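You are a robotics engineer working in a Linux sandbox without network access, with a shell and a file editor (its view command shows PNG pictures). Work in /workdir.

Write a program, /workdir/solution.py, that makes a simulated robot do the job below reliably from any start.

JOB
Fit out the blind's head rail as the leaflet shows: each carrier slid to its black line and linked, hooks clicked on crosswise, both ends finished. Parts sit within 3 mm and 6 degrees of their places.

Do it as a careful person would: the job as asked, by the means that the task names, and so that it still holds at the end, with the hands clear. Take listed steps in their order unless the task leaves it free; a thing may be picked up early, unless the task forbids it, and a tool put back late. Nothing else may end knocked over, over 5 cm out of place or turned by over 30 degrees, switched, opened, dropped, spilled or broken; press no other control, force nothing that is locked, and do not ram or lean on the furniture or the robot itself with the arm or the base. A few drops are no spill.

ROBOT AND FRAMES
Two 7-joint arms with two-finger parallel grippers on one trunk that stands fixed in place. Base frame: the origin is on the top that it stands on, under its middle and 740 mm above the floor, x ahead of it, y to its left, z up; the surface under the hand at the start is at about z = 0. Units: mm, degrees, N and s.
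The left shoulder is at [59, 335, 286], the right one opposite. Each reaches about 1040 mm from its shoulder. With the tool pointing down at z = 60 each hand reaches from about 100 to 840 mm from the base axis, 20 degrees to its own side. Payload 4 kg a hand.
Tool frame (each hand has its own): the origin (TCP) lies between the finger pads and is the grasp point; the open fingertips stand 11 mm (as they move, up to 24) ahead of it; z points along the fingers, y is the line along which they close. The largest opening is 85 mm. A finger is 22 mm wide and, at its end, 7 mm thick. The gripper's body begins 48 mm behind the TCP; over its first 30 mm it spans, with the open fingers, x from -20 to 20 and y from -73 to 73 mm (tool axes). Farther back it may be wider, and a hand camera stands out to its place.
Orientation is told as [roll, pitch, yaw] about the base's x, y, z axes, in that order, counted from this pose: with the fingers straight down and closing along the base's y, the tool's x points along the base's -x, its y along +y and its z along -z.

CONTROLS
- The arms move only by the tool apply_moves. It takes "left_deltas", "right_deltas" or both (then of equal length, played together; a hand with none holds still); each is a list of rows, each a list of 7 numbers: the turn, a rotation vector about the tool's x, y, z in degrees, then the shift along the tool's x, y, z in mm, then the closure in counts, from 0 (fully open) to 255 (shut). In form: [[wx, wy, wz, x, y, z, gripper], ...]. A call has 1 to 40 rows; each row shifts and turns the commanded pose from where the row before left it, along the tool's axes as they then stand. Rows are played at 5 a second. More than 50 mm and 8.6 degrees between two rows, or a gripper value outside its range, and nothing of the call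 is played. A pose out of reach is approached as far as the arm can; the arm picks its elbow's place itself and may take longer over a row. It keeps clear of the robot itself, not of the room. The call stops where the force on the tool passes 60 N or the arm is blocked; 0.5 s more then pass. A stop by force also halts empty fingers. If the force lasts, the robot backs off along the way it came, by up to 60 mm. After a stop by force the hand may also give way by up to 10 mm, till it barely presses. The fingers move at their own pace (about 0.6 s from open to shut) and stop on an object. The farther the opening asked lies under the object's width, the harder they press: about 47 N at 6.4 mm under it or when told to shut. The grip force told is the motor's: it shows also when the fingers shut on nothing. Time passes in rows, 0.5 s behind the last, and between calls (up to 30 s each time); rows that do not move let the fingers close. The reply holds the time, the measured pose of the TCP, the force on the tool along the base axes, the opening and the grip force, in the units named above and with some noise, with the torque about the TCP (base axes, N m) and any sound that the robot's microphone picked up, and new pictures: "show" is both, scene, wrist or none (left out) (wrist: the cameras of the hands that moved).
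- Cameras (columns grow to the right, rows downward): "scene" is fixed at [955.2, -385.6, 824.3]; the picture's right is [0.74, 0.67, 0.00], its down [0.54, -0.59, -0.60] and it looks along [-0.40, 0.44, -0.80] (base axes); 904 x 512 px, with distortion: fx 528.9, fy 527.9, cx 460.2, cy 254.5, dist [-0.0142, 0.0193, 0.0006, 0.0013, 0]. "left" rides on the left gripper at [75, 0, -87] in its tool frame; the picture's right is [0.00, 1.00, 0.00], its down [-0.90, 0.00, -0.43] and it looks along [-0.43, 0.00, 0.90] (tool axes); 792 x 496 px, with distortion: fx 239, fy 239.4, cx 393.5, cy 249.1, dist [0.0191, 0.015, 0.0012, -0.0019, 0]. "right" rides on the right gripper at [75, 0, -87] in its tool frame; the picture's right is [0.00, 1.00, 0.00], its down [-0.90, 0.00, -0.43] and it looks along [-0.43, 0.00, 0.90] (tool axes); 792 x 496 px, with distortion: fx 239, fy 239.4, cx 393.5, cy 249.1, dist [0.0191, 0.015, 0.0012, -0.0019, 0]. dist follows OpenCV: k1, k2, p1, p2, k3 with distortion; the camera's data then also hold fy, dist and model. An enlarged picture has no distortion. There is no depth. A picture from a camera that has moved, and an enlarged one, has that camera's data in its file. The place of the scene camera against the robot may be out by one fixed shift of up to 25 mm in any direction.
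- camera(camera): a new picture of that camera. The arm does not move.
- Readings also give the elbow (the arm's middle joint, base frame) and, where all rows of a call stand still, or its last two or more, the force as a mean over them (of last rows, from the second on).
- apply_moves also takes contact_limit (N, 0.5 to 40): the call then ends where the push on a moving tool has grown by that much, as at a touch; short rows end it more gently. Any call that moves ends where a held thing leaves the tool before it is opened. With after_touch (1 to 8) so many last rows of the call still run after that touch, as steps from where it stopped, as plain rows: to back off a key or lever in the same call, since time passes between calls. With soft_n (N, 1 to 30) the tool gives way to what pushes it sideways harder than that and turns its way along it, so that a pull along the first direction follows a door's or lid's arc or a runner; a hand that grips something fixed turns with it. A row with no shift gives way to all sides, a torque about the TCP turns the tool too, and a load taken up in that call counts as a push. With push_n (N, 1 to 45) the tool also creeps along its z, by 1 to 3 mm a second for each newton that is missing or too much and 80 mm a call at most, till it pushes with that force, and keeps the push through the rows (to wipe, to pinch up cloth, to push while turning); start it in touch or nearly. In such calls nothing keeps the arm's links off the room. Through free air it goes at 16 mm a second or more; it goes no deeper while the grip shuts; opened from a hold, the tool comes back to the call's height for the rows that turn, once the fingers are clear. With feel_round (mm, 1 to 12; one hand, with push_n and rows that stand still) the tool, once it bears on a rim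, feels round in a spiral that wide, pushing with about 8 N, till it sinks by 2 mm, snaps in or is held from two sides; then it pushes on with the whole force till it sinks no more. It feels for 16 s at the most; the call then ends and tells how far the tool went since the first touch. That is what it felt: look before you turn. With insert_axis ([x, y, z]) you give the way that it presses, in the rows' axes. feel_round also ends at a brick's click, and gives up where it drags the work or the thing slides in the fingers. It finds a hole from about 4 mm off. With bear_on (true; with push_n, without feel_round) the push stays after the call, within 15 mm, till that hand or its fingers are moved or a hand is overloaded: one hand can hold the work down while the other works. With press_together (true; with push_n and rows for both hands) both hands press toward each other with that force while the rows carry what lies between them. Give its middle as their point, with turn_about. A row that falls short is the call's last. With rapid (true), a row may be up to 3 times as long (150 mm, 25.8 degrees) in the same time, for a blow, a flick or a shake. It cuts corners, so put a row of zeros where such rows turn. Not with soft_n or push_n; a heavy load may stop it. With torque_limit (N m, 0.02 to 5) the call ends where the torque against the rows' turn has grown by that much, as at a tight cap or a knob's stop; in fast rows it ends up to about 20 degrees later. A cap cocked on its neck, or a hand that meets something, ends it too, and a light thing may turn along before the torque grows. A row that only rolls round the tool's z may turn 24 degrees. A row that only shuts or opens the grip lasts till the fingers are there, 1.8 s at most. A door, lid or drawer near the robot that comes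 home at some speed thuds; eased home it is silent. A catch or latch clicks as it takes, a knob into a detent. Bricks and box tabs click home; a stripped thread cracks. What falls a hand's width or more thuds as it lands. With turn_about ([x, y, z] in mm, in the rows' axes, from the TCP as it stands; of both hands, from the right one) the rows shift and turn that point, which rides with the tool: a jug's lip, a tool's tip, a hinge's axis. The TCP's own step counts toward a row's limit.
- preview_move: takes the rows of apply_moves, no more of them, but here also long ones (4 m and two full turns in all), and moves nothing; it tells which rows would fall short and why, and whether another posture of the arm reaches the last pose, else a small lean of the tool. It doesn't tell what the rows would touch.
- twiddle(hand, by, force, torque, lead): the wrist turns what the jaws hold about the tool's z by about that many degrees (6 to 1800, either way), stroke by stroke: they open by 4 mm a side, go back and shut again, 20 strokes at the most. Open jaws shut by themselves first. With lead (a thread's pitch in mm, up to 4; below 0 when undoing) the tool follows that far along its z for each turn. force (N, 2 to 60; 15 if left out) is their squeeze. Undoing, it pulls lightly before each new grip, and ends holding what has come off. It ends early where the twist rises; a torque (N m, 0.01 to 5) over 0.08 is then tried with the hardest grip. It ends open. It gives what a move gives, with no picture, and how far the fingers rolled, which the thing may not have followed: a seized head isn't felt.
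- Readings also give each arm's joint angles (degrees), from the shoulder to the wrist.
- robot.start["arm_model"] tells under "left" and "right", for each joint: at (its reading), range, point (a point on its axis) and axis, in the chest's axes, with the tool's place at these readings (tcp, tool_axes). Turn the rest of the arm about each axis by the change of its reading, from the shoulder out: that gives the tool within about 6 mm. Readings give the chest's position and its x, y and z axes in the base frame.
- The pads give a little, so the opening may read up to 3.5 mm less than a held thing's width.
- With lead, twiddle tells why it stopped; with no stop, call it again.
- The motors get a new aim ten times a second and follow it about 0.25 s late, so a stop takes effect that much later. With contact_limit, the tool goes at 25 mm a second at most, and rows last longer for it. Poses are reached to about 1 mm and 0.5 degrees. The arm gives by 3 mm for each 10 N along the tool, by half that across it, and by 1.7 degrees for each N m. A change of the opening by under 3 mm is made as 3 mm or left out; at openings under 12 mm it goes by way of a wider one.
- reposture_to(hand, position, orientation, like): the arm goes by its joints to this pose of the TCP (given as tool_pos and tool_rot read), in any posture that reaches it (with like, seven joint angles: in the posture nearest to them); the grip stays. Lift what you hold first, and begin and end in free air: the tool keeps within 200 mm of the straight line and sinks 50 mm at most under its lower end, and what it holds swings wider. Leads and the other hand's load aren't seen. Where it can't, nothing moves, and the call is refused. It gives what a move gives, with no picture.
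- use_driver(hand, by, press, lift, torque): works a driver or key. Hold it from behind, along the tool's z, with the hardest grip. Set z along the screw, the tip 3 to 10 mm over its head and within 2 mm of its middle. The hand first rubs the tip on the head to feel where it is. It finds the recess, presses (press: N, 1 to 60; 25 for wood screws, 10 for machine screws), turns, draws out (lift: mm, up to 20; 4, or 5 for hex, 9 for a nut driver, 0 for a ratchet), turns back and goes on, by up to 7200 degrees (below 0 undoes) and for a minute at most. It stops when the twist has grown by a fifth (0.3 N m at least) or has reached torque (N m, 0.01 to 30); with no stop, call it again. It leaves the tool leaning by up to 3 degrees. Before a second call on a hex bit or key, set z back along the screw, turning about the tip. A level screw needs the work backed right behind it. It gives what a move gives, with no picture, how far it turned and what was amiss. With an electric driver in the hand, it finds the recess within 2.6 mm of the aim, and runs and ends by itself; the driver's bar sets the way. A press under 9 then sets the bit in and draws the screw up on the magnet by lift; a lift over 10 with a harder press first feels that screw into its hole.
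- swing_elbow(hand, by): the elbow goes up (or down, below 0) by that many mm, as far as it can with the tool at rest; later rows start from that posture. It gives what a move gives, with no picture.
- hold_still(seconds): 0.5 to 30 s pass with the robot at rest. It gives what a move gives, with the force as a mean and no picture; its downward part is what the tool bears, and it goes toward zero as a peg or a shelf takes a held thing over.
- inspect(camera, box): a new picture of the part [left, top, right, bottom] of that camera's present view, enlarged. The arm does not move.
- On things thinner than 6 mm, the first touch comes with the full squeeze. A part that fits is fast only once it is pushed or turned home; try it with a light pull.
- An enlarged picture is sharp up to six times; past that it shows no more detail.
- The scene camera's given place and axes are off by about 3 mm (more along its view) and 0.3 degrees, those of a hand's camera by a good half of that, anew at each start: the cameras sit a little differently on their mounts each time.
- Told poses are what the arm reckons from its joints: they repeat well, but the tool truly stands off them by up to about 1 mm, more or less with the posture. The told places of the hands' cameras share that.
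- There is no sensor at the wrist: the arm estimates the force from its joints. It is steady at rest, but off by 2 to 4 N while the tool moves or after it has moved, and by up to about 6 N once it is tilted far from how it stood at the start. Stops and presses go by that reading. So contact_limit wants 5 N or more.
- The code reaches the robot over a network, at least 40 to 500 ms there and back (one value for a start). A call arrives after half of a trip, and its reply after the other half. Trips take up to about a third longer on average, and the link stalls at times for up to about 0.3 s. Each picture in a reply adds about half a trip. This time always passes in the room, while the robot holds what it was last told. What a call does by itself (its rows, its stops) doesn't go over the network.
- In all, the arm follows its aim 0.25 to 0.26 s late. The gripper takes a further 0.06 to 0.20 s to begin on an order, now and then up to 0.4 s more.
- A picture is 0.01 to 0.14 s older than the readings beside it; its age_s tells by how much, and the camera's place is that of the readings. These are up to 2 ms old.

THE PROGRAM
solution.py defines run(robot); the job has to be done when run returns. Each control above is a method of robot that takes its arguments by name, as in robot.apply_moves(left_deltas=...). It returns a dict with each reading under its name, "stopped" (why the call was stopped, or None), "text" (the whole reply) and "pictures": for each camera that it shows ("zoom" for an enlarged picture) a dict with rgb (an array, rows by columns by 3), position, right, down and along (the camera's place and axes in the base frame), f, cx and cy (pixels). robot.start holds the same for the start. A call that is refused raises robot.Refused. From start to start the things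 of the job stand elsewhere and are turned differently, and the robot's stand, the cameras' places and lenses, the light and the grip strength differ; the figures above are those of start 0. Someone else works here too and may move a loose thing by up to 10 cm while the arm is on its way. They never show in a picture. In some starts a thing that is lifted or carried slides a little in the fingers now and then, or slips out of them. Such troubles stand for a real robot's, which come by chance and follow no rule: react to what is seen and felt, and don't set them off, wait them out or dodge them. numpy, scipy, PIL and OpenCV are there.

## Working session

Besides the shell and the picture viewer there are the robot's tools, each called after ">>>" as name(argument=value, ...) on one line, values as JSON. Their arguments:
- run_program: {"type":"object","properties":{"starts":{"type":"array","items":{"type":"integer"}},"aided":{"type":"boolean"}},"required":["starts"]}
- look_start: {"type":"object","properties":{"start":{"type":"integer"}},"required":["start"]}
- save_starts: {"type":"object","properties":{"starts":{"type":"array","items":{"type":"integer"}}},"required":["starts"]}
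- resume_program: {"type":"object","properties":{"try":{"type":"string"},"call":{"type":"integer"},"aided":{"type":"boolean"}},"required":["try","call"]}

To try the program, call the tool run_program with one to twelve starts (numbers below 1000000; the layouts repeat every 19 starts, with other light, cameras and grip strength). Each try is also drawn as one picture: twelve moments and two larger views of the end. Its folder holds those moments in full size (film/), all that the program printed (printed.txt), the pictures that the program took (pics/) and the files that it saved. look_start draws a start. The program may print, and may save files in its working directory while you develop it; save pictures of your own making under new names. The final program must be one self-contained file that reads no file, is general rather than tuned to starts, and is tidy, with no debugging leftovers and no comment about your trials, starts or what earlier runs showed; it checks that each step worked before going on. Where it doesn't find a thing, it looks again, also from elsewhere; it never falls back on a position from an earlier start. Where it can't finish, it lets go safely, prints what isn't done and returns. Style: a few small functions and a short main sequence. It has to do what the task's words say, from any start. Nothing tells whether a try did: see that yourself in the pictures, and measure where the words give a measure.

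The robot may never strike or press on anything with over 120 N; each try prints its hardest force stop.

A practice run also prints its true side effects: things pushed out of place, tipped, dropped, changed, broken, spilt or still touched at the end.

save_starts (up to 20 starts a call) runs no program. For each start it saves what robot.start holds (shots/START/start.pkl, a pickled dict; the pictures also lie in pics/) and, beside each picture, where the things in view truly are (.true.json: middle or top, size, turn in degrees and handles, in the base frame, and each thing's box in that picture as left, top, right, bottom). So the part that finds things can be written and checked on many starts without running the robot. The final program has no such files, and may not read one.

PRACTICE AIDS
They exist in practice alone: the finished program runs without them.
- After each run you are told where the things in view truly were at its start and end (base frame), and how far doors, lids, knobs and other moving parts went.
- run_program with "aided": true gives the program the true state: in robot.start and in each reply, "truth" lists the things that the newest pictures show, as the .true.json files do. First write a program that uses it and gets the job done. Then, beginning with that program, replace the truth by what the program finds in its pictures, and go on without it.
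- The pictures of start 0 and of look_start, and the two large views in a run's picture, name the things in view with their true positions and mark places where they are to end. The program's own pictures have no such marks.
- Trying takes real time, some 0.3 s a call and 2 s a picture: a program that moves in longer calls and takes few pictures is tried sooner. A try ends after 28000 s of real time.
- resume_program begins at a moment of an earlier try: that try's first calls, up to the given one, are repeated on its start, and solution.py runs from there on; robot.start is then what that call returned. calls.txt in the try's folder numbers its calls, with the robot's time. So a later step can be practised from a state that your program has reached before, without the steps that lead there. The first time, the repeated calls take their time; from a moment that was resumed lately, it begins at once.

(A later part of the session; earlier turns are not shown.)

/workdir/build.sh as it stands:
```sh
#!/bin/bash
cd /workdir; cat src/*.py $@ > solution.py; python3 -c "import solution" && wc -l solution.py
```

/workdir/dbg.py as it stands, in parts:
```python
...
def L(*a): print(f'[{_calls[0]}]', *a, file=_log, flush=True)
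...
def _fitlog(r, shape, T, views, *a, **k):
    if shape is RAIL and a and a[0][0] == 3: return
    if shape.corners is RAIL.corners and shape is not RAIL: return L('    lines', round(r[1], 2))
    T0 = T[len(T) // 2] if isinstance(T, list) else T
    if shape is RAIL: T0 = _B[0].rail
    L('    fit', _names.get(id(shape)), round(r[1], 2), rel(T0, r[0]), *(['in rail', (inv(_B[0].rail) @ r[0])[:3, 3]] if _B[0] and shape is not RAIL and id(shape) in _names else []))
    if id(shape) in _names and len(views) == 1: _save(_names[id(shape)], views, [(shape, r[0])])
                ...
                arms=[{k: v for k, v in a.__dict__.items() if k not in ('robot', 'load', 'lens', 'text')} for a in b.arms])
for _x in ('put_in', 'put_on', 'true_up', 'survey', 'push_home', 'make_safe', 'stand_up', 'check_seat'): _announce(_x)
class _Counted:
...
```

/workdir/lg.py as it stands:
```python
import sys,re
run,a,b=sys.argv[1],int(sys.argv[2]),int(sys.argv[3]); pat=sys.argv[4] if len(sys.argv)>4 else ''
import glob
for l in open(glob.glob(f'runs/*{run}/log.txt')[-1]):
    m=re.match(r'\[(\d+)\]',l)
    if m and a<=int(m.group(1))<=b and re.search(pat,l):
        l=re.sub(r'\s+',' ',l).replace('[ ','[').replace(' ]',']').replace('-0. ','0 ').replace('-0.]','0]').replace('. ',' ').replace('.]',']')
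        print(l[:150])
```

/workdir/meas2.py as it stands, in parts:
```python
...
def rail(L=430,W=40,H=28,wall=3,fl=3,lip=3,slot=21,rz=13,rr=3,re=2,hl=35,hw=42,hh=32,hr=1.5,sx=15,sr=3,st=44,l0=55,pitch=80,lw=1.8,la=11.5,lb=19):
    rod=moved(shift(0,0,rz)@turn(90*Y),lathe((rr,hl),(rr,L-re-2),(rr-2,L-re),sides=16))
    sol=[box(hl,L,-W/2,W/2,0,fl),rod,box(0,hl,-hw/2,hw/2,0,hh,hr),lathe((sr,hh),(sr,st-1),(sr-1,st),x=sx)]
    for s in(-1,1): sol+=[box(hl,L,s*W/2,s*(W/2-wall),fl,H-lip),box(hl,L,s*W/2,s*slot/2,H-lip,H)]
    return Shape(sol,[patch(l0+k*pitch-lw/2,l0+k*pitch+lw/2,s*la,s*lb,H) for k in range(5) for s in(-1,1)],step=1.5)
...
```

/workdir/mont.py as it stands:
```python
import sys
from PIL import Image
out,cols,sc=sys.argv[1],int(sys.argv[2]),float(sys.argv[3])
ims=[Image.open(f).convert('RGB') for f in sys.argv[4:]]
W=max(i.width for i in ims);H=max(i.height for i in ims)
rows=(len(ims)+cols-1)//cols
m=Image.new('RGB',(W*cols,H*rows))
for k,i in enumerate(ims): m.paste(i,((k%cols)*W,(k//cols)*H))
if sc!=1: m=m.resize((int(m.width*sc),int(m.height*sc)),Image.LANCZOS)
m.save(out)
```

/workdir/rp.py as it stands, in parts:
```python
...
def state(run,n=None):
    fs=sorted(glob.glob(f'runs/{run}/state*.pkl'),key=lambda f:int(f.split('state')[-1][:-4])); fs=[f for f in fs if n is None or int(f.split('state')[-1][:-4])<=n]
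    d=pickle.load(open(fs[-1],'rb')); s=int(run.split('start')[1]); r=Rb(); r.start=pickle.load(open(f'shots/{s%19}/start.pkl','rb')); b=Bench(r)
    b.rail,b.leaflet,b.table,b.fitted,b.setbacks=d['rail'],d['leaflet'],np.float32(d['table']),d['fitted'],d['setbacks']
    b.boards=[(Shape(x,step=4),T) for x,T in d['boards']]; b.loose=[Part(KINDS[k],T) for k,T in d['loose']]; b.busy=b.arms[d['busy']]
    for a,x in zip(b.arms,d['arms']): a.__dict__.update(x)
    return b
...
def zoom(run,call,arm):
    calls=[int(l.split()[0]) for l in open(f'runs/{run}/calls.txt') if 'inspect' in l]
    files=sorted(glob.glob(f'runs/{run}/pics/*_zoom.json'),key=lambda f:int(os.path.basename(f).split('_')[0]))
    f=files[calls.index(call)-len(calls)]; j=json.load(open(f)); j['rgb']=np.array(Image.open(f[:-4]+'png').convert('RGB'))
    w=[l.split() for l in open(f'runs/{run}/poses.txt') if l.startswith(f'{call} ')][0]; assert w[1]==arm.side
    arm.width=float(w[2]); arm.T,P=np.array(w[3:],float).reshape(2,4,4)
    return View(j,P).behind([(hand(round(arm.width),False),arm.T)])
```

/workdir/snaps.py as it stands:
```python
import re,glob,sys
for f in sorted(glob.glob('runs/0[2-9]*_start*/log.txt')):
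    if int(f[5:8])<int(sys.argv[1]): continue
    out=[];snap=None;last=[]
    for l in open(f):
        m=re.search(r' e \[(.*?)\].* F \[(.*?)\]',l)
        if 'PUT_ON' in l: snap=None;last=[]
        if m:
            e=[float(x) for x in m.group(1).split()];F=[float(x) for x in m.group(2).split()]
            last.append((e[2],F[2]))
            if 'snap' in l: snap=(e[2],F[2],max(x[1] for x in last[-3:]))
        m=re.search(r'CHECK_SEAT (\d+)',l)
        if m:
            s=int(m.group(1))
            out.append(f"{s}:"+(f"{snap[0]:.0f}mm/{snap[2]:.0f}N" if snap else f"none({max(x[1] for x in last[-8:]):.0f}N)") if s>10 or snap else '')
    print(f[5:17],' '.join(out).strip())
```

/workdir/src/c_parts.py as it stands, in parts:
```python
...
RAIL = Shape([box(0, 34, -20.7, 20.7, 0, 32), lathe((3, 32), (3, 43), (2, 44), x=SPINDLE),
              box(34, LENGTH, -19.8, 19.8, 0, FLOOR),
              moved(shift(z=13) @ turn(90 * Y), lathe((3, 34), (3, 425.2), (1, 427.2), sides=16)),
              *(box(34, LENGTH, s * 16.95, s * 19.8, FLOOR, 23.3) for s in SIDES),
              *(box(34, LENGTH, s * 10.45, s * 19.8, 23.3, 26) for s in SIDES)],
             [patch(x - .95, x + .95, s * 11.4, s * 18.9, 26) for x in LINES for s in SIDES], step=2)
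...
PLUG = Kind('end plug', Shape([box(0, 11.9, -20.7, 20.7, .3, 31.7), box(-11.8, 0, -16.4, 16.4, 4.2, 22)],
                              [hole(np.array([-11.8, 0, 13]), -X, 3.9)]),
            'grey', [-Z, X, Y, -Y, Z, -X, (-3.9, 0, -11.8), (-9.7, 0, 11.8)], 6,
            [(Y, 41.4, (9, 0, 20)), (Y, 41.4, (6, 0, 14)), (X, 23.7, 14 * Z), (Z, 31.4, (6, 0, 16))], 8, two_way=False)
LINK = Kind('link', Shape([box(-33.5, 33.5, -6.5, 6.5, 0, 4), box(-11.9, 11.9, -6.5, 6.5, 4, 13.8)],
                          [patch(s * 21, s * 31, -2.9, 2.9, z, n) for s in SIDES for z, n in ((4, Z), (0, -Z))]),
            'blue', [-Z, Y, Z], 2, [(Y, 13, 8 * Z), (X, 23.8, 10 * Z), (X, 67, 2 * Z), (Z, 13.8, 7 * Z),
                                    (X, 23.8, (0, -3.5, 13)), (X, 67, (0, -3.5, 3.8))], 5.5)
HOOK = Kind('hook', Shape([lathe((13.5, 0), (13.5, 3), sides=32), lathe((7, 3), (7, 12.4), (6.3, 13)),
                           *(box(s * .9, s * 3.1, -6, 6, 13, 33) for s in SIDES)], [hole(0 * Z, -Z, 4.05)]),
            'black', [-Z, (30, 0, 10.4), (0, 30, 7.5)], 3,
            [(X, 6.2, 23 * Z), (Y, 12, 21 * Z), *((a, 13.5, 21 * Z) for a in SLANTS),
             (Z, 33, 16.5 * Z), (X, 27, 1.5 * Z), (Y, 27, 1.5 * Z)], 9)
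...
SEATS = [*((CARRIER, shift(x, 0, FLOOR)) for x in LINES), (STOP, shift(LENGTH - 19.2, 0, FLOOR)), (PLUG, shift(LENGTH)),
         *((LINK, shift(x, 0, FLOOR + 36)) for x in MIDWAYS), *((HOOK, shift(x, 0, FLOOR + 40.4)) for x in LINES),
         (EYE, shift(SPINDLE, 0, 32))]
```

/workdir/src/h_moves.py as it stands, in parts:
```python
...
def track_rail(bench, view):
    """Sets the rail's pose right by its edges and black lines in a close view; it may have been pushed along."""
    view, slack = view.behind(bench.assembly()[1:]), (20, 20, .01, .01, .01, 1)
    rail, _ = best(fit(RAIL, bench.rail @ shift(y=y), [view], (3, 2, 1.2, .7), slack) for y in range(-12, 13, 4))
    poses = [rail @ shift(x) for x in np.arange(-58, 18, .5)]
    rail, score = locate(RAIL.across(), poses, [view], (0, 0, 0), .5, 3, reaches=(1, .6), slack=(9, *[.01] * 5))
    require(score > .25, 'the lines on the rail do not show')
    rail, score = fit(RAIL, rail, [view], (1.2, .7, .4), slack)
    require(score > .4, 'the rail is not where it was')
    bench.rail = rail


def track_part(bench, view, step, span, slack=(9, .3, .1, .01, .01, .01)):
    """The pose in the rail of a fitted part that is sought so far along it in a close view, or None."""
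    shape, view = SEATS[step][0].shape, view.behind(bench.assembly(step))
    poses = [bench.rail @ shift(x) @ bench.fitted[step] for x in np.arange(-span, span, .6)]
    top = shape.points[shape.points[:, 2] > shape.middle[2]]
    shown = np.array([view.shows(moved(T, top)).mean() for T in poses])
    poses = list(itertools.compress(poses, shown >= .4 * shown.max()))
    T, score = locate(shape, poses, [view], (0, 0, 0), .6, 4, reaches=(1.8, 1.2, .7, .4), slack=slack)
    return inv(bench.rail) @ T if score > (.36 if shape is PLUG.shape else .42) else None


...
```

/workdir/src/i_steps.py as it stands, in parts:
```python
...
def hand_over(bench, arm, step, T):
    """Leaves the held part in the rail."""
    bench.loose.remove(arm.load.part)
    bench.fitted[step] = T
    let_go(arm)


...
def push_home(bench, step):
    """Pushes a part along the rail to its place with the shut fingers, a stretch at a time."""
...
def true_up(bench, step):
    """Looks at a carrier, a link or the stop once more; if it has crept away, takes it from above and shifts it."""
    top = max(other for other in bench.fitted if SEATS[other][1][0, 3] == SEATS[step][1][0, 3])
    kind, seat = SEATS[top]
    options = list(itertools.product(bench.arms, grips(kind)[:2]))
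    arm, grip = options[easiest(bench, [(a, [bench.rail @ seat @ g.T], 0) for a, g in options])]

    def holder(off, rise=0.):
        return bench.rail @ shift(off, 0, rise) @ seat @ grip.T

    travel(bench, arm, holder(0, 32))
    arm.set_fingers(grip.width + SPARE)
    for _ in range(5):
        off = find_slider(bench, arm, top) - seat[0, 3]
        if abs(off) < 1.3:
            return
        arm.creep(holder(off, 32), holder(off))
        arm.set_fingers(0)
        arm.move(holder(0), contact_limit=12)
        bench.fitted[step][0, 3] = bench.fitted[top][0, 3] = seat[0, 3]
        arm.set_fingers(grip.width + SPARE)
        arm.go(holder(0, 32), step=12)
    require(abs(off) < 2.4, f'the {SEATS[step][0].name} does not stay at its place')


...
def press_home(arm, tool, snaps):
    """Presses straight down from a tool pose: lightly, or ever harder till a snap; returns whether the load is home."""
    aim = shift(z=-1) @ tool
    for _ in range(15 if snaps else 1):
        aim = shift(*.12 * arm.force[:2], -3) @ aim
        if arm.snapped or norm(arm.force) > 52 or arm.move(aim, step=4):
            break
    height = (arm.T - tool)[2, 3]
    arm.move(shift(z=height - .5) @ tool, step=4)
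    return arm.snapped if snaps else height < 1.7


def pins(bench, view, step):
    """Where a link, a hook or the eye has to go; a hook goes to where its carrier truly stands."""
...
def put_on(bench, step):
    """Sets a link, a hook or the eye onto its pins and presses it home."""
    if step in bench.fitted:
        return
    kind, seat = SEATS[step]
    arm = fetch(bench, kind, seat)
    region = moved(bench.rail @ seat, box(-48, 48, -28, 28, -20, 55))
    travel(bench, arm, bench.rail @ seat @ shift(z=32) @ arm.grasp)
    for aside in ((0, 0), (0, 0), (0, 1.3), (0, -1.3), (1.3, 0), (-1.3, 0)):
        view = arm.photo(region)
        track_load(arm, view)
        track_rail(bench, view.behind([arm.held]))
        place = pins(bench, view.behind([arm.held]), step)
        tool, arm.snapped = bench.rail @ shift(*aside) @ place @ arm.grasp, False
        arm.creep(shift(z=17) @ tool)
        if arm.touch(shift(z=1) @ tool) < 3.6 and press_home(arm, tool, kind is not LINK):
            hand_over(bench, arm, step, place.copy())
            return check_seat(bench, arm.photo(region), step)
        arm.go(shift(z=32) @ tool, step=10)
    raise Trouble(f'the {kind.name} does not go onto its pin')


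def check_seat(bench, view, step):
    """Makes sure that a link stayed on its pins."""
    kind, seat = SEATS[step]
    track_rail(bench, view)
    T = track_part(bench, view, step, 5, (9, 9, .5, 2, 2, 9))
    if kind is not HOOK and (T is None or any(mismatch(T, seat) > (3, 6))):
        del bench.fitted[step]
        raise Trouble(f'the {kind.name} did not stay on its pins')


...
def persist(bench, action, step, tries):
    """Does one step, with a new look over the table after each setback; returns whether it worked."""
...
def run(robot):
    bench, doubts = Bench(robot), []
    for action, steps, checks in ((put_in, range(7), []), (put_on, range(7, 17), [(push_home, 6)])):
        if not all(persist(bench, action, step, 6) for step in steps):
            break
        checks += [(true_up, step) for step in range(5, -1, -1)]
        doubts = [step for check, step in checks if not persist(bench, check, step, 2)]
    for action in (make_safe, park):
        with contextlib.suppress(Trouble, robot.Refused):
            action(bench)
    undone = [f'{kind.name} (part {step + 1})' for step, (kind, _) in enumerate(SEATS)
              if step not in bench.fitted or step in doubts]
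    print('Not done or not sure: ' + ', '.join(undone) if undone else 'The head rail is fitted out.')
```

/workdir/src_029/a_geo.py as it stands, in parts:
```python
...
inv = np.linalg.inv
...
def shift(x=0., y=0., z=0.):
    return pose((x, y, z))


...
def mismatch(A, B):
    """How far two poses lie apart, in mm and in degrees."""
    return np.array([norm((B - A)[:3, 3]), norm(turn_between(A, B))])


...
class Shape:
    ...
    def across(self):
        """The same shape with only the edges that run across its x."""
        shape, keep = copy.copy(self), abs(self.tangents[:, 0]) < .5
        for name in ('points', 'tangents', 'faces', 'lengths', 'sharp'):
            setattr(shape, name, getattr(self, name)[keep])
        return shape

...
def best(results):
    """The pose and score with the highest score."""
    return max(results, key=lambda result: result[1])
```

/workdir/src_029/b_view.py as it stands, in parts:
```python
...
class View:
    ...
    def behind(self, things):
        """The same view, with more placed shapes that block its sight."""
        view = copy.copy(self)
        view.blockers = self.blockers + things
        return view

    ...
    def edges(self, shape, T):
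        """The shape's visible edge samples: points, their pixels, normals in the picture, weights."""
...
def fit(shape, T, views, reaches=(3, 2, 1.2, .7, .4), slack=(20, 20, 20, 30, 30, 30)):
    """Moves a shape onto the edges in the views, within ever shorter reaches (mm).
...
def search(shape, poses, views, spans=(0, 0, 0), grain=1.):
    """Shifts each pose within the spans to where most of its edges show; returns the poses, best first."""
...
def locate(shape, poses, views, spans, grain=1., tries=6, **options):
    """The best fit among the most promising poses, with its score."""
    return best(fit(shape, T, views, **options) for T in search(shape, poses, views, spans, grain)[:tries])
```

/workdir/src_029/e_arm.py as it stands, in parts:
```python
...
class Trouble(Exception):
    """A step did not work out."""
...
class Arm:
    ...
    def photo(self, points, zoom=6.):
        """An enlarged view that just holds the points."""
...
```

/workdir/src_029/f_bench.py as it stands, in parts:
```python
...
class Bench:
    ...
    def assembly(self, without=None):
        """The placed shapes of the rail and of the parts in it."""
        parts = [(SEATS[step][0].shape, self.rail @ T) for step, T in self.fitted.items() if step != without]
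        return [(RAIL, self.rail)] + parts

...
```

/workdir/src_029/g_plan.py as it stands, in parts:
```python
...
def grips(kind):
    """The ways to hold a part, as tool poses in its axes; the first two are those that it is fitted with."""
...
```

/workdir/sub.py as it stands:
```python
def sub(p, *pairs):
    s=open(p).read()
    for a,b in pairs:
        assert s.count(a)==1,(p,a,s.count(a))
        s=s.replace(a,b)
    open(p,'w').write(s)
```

```bash
cd /workdir && cat > tk.py <<'E'
from rp import *
import re
def variants(b,v,step,span=8):
    shape,v=SEATS[step][0].shape,v.behind(b.assembly(step))
    poses=[b.rail@shift(x)@b.fitted[step] for x in np.arange(-span,span,.6)]
    o=dict(reaches=(1.8,1.2,.7,.4),slack=(9,.3,.1,.01,.01,.01))
    rs=[locate(shape,poses,[v],(0,0,0),.6,4,**o), best(fit(shape,T,[v],**o) for T in search(shape.across(),poses,[v],grain=.6)[:5]),
        best(fit(shape,T,[v],**o) for T in poses)]
    return [((inv(b.rail)@T)[0,3]-SEATS[step][1][0,3],s) for T,s in rs]
for s in map(int,sys.argv[1:]):
    run=f'029_start{s}'; P={int(l.split()[0]):l.split()[1] for l in open(f'runs/{run}/poses.txt')}; mode=None; n=0; low=[]
    for l in open(f'runs/{run}/log.txt'):
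        m=re.match(r'\[(\d+)\] (PUT_ON|TRUE_UP|PUT_IN|PUSH_HOME) (\d+)',l)
        if m: mode,st=m.group(2),int(m.group(3))
        m=re.match(r'\[(\d+)\]\s+fit (carrier|hook|stop|link) ',l)
        if not m: continue
        call,name=int(m.group(1)),m.group(2)
        if not(mode=='TRUE_UP' or mode=='PUT_ON' and name=='carrier'): continue
        b=state(run,call); arm=b.arms[P[call]=='right']; v=zoom(run,call,arm)
        if mode=='PUT_ON':
            g=min(grips(HOOK)[:2],key=lambda g:mismatch(b.rail@SEATS[st][1]@g.T,arm.T)[1]); v=v.behind([(HOOK.shape,arm.T@inv(g.T))]); step=st-11
        else: step=st+11*(name=='hook')
        try: track_rail(b,v)
        except Trouble as e: print(call,e); continue
        r=variants(b,v,step); n+=1; low.append(r[1][1])
        if np.ptp([x for x,_ in r])>.5: print(s,call,name,np.round(r,2).tolist(),flush=True)
    print(s,n,'lowest',np.sort(low)[:4])
E
(python3 tk.py 155 156 157 158 & python3 tk.py 159 160 161 162; wait)
```

```text
159 20 lowest [0.65 0.69 0.7  0.71]
160 661 carrier [[-0.56, 0.63], [1.06, 0.42], [-0.57, 0.64]]
160 666 carrier [[0.91, 0.28], [0.91, 0.28], [-0.13, 0.51]]
155 12 lowest [0.7  0.71 0.73 0.73]
156 20 lowest [0.64 0.68 0.68 0.68]
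157 21 lowest [0.67 0.68 0.69 0.7 ]
158 14 lowest [0.63 0.65 0.67 0.68]
160 20 lowest [0.28 0.42 0.53 0.62]
161 17 lowest [0.42 0.51 0.52 0.65]
162 24 lowest [0.52 0.56 0.62 0.65]
```

```bash
cd /workdir && python3 - <<'E'
from sub import sub
sub('src/h_moves.py',
('for x in np.arange(-span, span, .6)]','for x in np.arange(-span, span, .8)]'),
('T, score = locate(shape, poses, [view], (0, 0, 0), .6, 4, reaches=(1.8, 1.2, .7, .4), slack=slack)','T, score = locate(shape, poses, [view], (0, 0, 0), .6, 20, reaches=(1.8, 1.2, .7, .4), slack=slack)'))
sub('src/i_steps.py',
('''            hand_over(bench, arm, step, place.copy())
            return check_seat(bench, arm.photo(region), step)
''','''            hand_over(bench, arm, step, place.copy())
            if kind is LINK:
                check_link(bench, arm.photo(region), step)
            return
'''),
('''def check_seat(bench, view, step):
    """Makes sure that a link stayed on its pins."""
    kind, seat = SEATS[step]
    track_rail(bench, view)
    T = track_part(bench, view, step, 5, (9, 9, .5, 2, 2, 9))
    if kind is not HOOK and (T is None or any(mismatch(T, seat) > (3, 6))):
        del bench.fitted[step]
        raise Trouble(f'the {kind.name} did not stay on its pins')
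''','''def check_link(bench, view, step):
    """Makes sure that a link stayed on its pins."""
    track_rail(bench, view)
    T = track_part(bench, view, step, 5, (9, 9, .5, 2, 2, 9))
    if T is None or any(mismatch(T, SEATS[step][1]) > (3, 6)):
        del bench.fitted[step]
        raise Trouble('the link did not stay on its pins')
'''),
('''    for action, steps, checks in ((put_in, range(7), []), (put_on, range(7, 17), [(push_home, 6)])):
        if not all(persist(bench, action, step, 6) for step in steps):
            break
        checks += [(true_up, step) for step in range(5, -1, -1)]
        doubts = [step for check, step in checks if not persist(bench, check, step, 2)]
''','''    stages = [(put_in, range(7), [5, 4, 3, 2, 1, 0]), (put_on, range(7, 17), [6, 5, 4, 3, 2, 1, 0, 7, 8, 9, 10])]
    for action, steps, checks in stages:
        if not all(persist(bench, action, step, 6) for step in steps):
            break
        doubts = [step for step in checks if not persist(bench, true_up, step, 2)]
'''),
('''    """Looks at a carrier, a link or the stop once more; if it has crept away, takes it from above and shifts it."""
''','''    """Looks at a part once more; if it has crept along the rail, takes it from above and shifts it back."""
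    if SEATS[step][0] is PLUG:
        return push_home(bench, step)
'''))
sub('dbg.py',("'stand_up', 'check_seat')","'stand_up', 'check_link')"))
sub('snaps.py',("m=re.search(r'CHECK_SEAT (\\d+)',l)\n        if m:\n            s=int(m.group(1))","m=re.search(r'HAND_OVER (\\d+)',l)\n        if m:\n            s=int(m.group(1))"))
sub('dbg.py',("'stand_up', 'check_link')","'stand_up', 'check_link', 'hand_over')"))
E
cat tc.py; ./build.sh; time python3 tc.py 16 | tail -30
```

```text
from rp import *
b=bench_of(59); b.loose=[]
for step in map(int,sys.argv[1:]):
    kind,seat=SEATS[step]
    if kind in SLIDERS: seat=shift(LENGTH+16-kind.shape.corners[:,0].min())
    goals=[b.rail@seat@t for t in kind.twins]
    for i,rest in enumerate(kind.rests):
        out=[]
        for tw in kind.twins:
            p=Part(kind,kind.settled(shift(520,-430,0)@turn(20*Z)@rest@tw)); b.loose=[p]; chain=''
            for k in range(6):
                m=plan(b,[p],goals)
                if m is None: chain+='NONE'; break
                tool=p.T@m.grip.T
                chain+=f'{m.cost:.0f}/w{m.grip.width:.0f}/t{angle(tool[:3,2],-Z):.0f}-{angle((m.goal@m.grip.T)[:3,2],-Z):.0f} '
                if m.final: break
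                p.T=m.goal
            out.append(chain)
        print(kind.name,i,' | '.join(out),flush=True)
1375 solution.py
wand eye 0 1/w4/t0-0  | 1/w4/t0-0 
wand eye 1 6/w16/t30-60 1/w4/t0-0  | 6/w16/t30-60 1/w4/t0-0 
wand eye 2 6/w16/t30-60 1/w4/t0-0  | 6/w16/t30-60 1/w4/t0-0 
wand eye 3 6/w16/t30-60 1/w4/t0-0  | 6/w16/t30-60 1/w4/t0-0 
wand eye 4 6/w16/t30-60 1/w4/t0-0  | 6/w16/t30-60 1/w4/t0-0 
wand eye 5 5/w16/t30-60 0/w4/t0-0  | 5/w16/t30-60 0/w4/t0-0 
wand eye 6 7/w16/t30-60 1/w4/t0-0  | 7/w16/t30-60 1/w4/t0-0 
wand eye 7 9/w16/t30-60 1/w4/t0-0  | 9/w16/t30-60 1/w4/t0-0 
wand eye 8 9/w16/t30-60 1/w4/t0-0  | 9/w16/t30-60 1/w4/t0-0 
real	0m14.809s
user	0m14.275s
sys	0m0.451s
```

```bash
cd /workdir && grep -a "PUT_ON 12" runs/027_start150/log.txt; n=$(grep -a "PUT_ON 12" runs/027_start150/log.txt | head -1 | sed 's/\[\([0-9]*\)\].*/\1/'); python3 res.py 027_start150 $n 18 99
```

```text
[611] PUT_ON 12
1495 solution.py
```

>>> resume_program(try="027_start150", call=611)

```text
start 150: the program ran to its end; ended at 1917 s after 341 calls; force stops 0; side effects: none; picture: runs/031_start150/film.png
truly, at the start (base frame, mm): blind head rail middle [367.0, -133.0, 22.0], turned 90.0 degrees; slat carrier middle [488.0, -30.0, 33.0], turned 90.0 degrees; slat carrier middle [434.0, 29.0, 30.0], turned 12.0 degrees; slat carrier middle [550.0, 116.0, 33.0], turned 146.0 degrees; slat carrier middle [509.0, 26.0, 33.0], turned 158.0 degrees; slat carrier middle [634.0, -74.0, 28.0], turned 4.0 degrees; red end stop middle [536.0, -49.0, 26.0], turned 34.0 degrees; grey end plug middle [637.0, 140.0, 12.0], turned 45.0 degrees; blue spacer link middle [557.0, -386.0, 15.0], turned -46.0 degrees; blue spacer link middle [562.0, -322.0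, 15.0], turned 5.0 degrees; blue spacer link middle [565.0, -280.0, 15.0], turned 180.0 degrees; blue spacer link middle [583.0, -217.0, 15.0], turned 79.0 degrees; black slat hook middle [357.0, -444.0, 8.0], turned -68.0 degrees; black slat hook middle [426.0, -309.0, 8.0], turned 90.0 degrees; black slat hook middle [449.0, -440.0, 15.0], turned -176.0 degrees; black slat hook middle [487.0, -224.0, 16.0], turned -7.0 degrees
truly, at the end (base frame, mm): blind head rail middle [366.0, -143.0, 22.0], turned 90.0 degrees; slat carrier middle [368.0, -302.0, 28.0], turned -90.0 degrees; slat carrier middle [366.0, -59.0, 28.0], turned -90.0 degrees; slat carrier middle [367.0, -222.0, 28.0], turned 91.0 degrees; slat carrier middle [367.0, -140.0, 28.0], turned 90.0 degrees; slat carrier middle [364.0, 21.0, 28.0], turned -90.0 degrees; red end stop middle [365.0, 53.0, 21.0], turned -90.0 degrees; grey end plug middle [364.0, 72.0, 16.0], turned 90.0 degrees; blue spacer link middle [366.0, -100.0, 46.0], turned 91.0 degrees; blue spacer link middle [367.0, -182.0, 46.0], turned 90.0 degrees; blue spacer link middle [368.0, -262.0, 46.0], turned 92.0 degrees; blue spacer link middle [365.0, -19.0, 46.0], turned 90.0 degrees; black slat hook middle [367.0, -140.0, 60.0], turned -89.0 degrees; black slat hook middle [364.0, 21.0, 60.0], turned 91.0 degrees; black slat hook middle [366.0, -59.0, 60.0], turned -89.0 degrees; black slat hook middle [368.0, -302.0, 60.0], turned 90.0 degrees
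Part 16 (hook): the right hand lost its part.
Part 7 (end plug): the lines on the rail do not show.
The head rail is fitted out.
```

```bash
cd /workdir && python3 snaps.py 31; n=$(grep -a "HAND_OVER 12" runs/031_start150/log.txt | head -1 | sed 's/\[\([0-9]*\)\].*/\1/'); python3 lg.py 031_start150 $((n-12)) $n 'e \[' | cut -c1-120;  n=$(grep -a "TRUE_UP 6" runs/031_start150/log.txt | head -1 | sed 's/\[\([0-9]*\)\].*/\1/'); python3 lg.py 031_start150 $n 9999 'TRUE|TROUBLE|lines|fit (plug|link|hook|stop)' | cut -c1-100
```

```text
031_start150 12:25mm/37N 13:13mm/33N 14:14mm/34N 15:16mm/32N 16:10mm/28N
[658] l [366.7 -220.9 114.5] e [0.3 -0.7 -0.1] 0.3 F [0.7 0.2 1.6] w 6.4 p [648 69 -62] 
[660] l [366.8 -219.6 99] e [0.3 0.7 -0.6] 0.2 F [0.2 0.5 2.8] w 6.4 p [644 67 -62] 
[661] l [367 -220.1 84] e [0.5 0.2 0.4] 0.2 F [0.6 -0.1 3.6] w 6.4 p [642 65 -62] 
[662] l [367.1 -220.6 83.9] e [0.5 -0.3 5.3] 0.2 F [-0.7 1.9 10.2] w 6.4 p [642 65 -62] 
[663] l [367.1 -220.7 84.1] e [0.6 -0.6 8.5] 0.3 F [-0.9 3 14.2] w 6.4 p [641 65 -62] 
[664] l [367.2 -221 84] e [0.8 -1.3 11.4] 0.3 F [-1.5 4.4 18.6] w 6.4 p [642 65 -62] 
[665] l [367.2 -221.1 84] e [1 -1.9 14.4] 0.4 F [-1.9 3.7 22.1] w 6.4 p [641 65 -62] 
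[666] l [367.1 -221.5 83.9] e [1.1 -2.8 17.3] 0.5 F [-2.6 4.9 26.4] w 6.4 p [640 65 -62] 
[667] l [367.1 -221.6 83.8] e [1.4 -3.5 20.2] 0.7 F [-2.9 4.4 30.2] w 6.4 p [640 64 -62] 
[668] l [367.1 -221.7 83.7] e [1.7 -4.1 23.1] 0.9 F [-2.9 5 33.9] w 6.4 p [638 64 -62] 
[669] l [366.8 -221.8 82.6] e [1.8 -4.8 25] 0.9 F [-2.7 5.6 36.9] w 6.4 p [638 64 -62] heard: snap 
[670] l [366.4 -221 82.8] e [-0.1 -0.7 0.7] 0.3 F [-0.1 -1.1 5.6] w 6.4 p [641 65 -62] 
[872] TRUE_UP 6 
[876] lines 0.54 
[876] fit plug 0.3 [0.8 0 0 0 0 0] in rail [430.4 0 0] 
[877] lines 0.19 
[877] TROUBLE true_up the lines on the rail do not show 
[899] TRUE_UP 6 
[903] lines 0.69 
[903] fit plug 0.5 [0.7 0 0 0 0 0] in rail [430.3 0 0] 
[907] lines 0.65 
[907] fit plug 0.59 [0.3 0 0 0 0 0] in rail [429.8 0 0] 
[908] TRUE_UP 5 
[912] lines 0.72 
[912] fit stop 0.75 [0 0 0 0 0 0] in rail [410.9 0 3.1] 
[912] TRUE_UP 4 
[915] lines 0.74 
[915] fit hook 0.54 [0 0 0 0 0 0] in rail [378.8 -0.1 43.5] 
[915] TRUE_UP 3 
[918] lines 0.58 
[918] fit hook 0.74 [0.3 0.1 0 0 0 0] in rail [298.2 -0.1 43.5] 
[918] TRUE_UP 2 
[922] lines 0.59 
[922] fit hook 0.72 [0.1 -0.1 0 0 0 0] in rail [217.3 -0.1 43.5] 
[922] TRUE_UP 1 
[925] lines 0.59 
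[925] fit hook 0.71 [-0.4 0.1 0 0 0 0] in rail [135.5 0 43.5] 
[925] TRUE_UP 0 
[928] lines 0.65 
[928] fit hook 0.73 [1.2 0 0 0 0 0] in rail [56.9 0.1 43.5] 
[935] lines 0.64 
[935] fit hook 0.73 [0.6 -0.2 0 0 0 0] in rail [55.6 -0.2 43.5] 
[935] TRUE_UP 7 
[939] lines 0.74 
[939] fit link 0.54 [0 -0.1 0 0 0 0] in rail [95.5 -0.1 39.1] 
[939] TRUE_UP 8 
[943] lines 0.74 
[943] fit link 0.61 [-0.4 -0.5 0 0 0 0] in rail [176.1 -0.5 39.1] 
[943] TRUE_UP 9 
[947] lines 0.74 
[947] fit link 0.79 [0.5 -0.4 0 0 0 0] in rail [258 -0.4 39.1] 
[947] TRUE_UP 10 
[951] lines 0.74 
[951] fit link 0.78 [0.3 0.1 0 0 0 0] in rail [338.8 0.1 39.1] 
```

```bash
cd /workdir && ls runs/031_start150/ | grep -E '_(876|877|903)_'; python3 - <<'E'
import sys; sys.path.insert(0,'/workdir')
from rp import *
run='031_start150'
b=state(run,876); side=[l.split()[1] for l in open(f'runs/{run}/poses.txt') if l.startswith('877 ')][0]
import glob
fs=sorted(glob.glob(f'runs/{run}/pics/*_zoom.png'),key=lambda f:int(os.path.basename(f).split('_')[0]))
calls=[int(l.split()[0]) for l in open(f'runs/{run}/poses.txt')]
os.system('python3 mont.py /tmp/m.png 2 0.8 '+' '.join(glob.glob(f'runs/{run}/v*_876_plug.jpg')+[fs[calls.index(877)-len(calls)]]+glob.glob(f'runs/{run}/v*_903_plug.jpg')+glob.glob(f'runs/{run}/v*_915_hook.jpg')))
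E
```

```text
v034_876_rail.jpg
v035_876_plug.jpg
v036_903_rail.jpg
v037_903_plug.jpg
```

View /tmp/m.png

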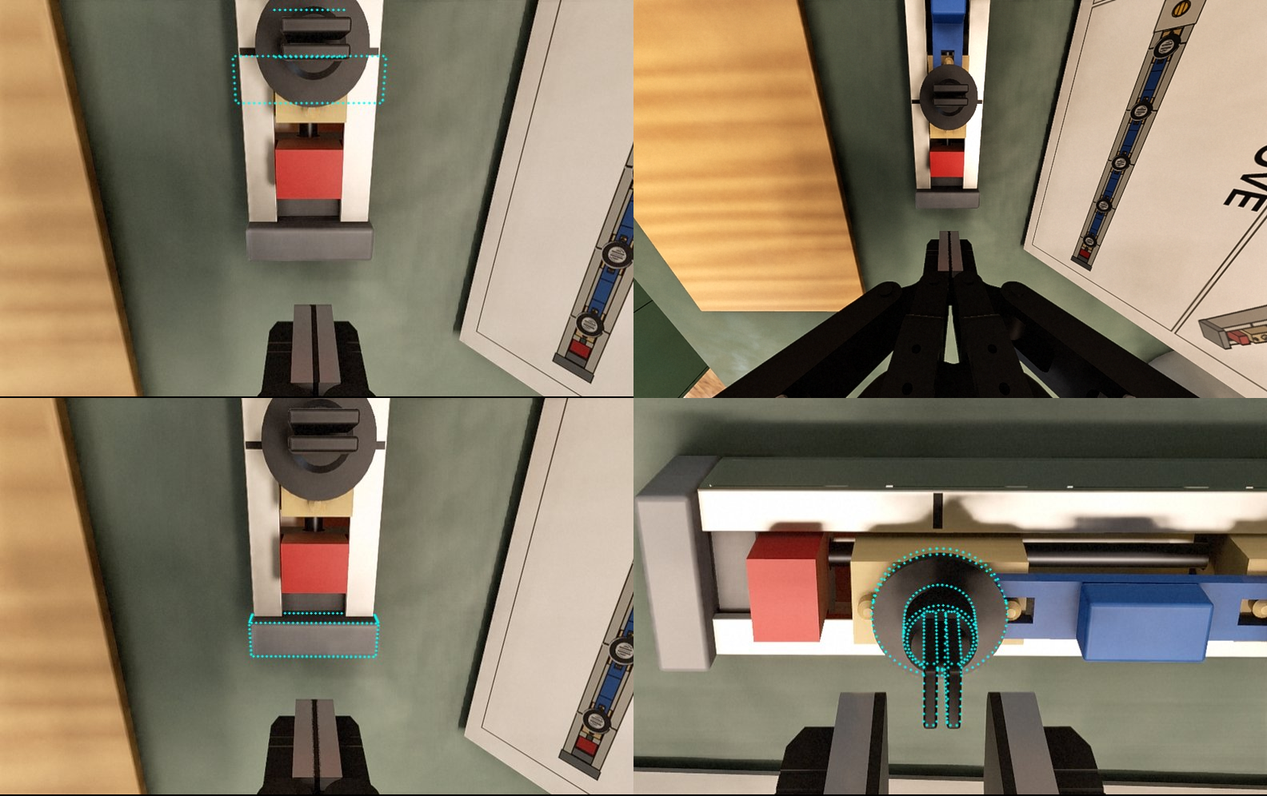

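```bash
cd /workdir && for f in runs/02[4-9]*/log.txt runs/03*/log.txt; do python3 - $f <<'E'
import sys,re
prev=''
for l in open(sys.argv[1]):
    m=re.search(r'fit rail ([\d.]+) \[\s*(\S+)\s+(\S+)',l)
    if m and abs(float(m.group(2)))>9: print(sys.argv[1][5:17],prev.split()[-1],re.sub(r'\s+',' ',l)[:60])
    prev=l
E
done; cat > tr.py <<'E'
from rp import *
for run,call in [x.split(':') for x in sys.argv[1:]]:
    call=int(call); b=state(run,call); side=[l.split()[1] for l in open(f'runs/{run}/poses.txt') if l.startswith(f'{call} ')][0]
    v=zoom(run,call,b.arms[side=='right']); v=v.behind(b.assembly()[1:])
    rail,_=best(fit(RAIL,b.rail@shift(y=y),[v],(3,2,1.2,.7),(20,20,.01,.01,.01,1)) for y in range(-12,13,4))
    rs=[fit(RAIL.across(),rail@shift(x),[v],(1,.6),(9,*[.01]*5)) for x in np.arange(-58,18,1.)]
    o={}
    for T,s in rs: k=round((inv(b.rail)@T)[0,3]); o[k]=max(o.get(k,(0,0)),(round(s,2),round(v.edges(RAIL.across(),T)[3].sum())))
    print(run,call,sorted(o.items(),key=lambda r:-r[1][0])[:5])
E
python3 tr.py 031_start150:876 031_start150:903
```

```text
025_start119 0.78 [133] fit rail 0.78 [-11.2 0.3 -0. -0. -0. -0. ] 
025_start119 0.8 [247] fit rail 0.78 [-10.7 -0.3 -0. -0. -0. -0.1] 
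025_start119 0.81 [255] fit rail 0.81 [-11.2 -0. -0. -0. -0. 0.1] 
025_start119 0.79 [263] fit rail 0.79 [-10.9 -0.1 -0. -0. -0. -0.1] 
025_start119 0.81 [384] fit rail 0.75 [-10.7 -0.2 -0. -0. -0. 0. ] 
025_start119 0.73 [392] fit rail 0.76 [-11.2 -0.2 -0. -0. -0. 0. ] 
025_start119 0.78 [400] fit rail 0.76 [-10.5 -0.1 -0. -0. -0. 0. ] 
029_start156 0.71 [172] fit rail 0.8 [-9.1 0.1 0. -0. 0. -0. ] 
030_start160 0.43 [848] fit rail 0.57 [14.2 -3.9 0. -0. 0. 0.6] 
031_start150 0.54 [876] fit rail 0.7 [-50.2 -1.7 -0. 0. -0. 0.1] 
031_start150 876 [(-50, (np.float64(0.54), 19)), (0, (np.float64(0.43), 8)), (-52, (np.float64(0.36), 19)), (-26, (np.float64(0.31), 17)), (-2, (np.float64(0.31), 28))]
031_start150 903 [(-1, (np.float64(0.69), 28)), (-51, (np.float64(0.46), 15)), (-27, (np.float64(0.33), 43)), (-53, (np.float64(0.28), 15)), (1, (np.float64(0.21), 8))]
```

```bash
cd /workdir && python3 - <<'E'
from sub import sub
sub('src/h_moves.py',
('''    poses = [rail @ shift(x) for x in np.arange(-58, 18, .5)]
    rail, score = locate(RAIL.across(), poses, [view], (0, 0, 0), .5, 3, reaches=(1, .6), slack=(9, *[.01] * 5))
''','''    near, far = (locate(RAIL.across(), [rail @ shift(x) for x in np.arange(*span, .5)], [view], (0, 0, 0), .5, 5,
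                        reaches=(1, .6), slack=(9, *[.01] * 5)) for span in ((-18, 18), (-58, -18)))
    rail, score = best([near, (far[0], far[1] - .25)])
'''))
sub('src/i_steps.py',('shift(*.12 * arm.force[:2], -3)','shift(*arm.force[:2] / 4, -3)'))
sub('dbg.py',("return L('    lines', round(r[1], 2))","return L('    lines', round(r[1], 2), round((inv(_B[0].rail) @ r[0])[0, 3], 1))"))
E
cat > tr.py <<'E'
from rp import *
for run,call in [x.split(':') for x in sys.argv[1:]]:
    call=int(call); b=state(run,call); side=[l.split()[1] for l in open(f'runs/{run}/poses.txt') if l.startswith(f'{call} ')][0]
    v=zoom(run,call,b.arms[side=='right']); r0=b.rail
    for d in (0,-1,1,3,10,30,50):
        b.rail=r0@shift(d)
        try: track_rail(b,v); print(d,(inv(r0)@b.rail)[0,3].round(1),end=' | ')
        except Trouble as e: print(d,e,end=' | ')
    print()
E
python3 tr.py 031_start150:876 031_start150:903 031_start150:915 029_start160:359 029_start159:819 029_start160:367; ./build.sh dbg.py; rm -f log.txt
```

```text
0 -0.1 | -1 -0.1 | 1 -0.4 | 3 -0.4 | 10 -0.3 | 30 49.6 | 50 49.6 | 
0 -1.3 | -1 -1.1 | 1 -1.3 | 3 -1.3 | 10 -1.3 | 30 13.2 | 50 50.6 | 
0 0.1 | -1 0.1 | 1 0.0 | 3 0.0 | 10 0.1 | 30 0.1 | 50 0.1 | 
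0 0.0 | -1 0.0 | 1 0.0 | 3 0.0 | 10 0.0 | 30 0.0 | 50 the rail is not where it was | 
0 -0.3 | -1 -0.2 | 1 -0.3 | 3 -0.3 | 10 -0.3 | 30 14.9 | 50 53.0 | 
1472 solution.py
Traceback (most recent call last):
  File "/workdir/tr.py", line 3, in <module>
    call=int(call); b=state(run,call); side=[l.split()[1] for l in open(f'runs/{run}/poses.txt') if l.startswith(f'{call} ')][0]
                                            ~~~~~~~~~~~~~~~~~~~~~~~~~~~~~~~~~~~~~~~~~~~~~~~~~~~~~~~~~~~~~~~~~~~~~~~~~~~~~~~~~^^^
IndexError: list index out of range
```

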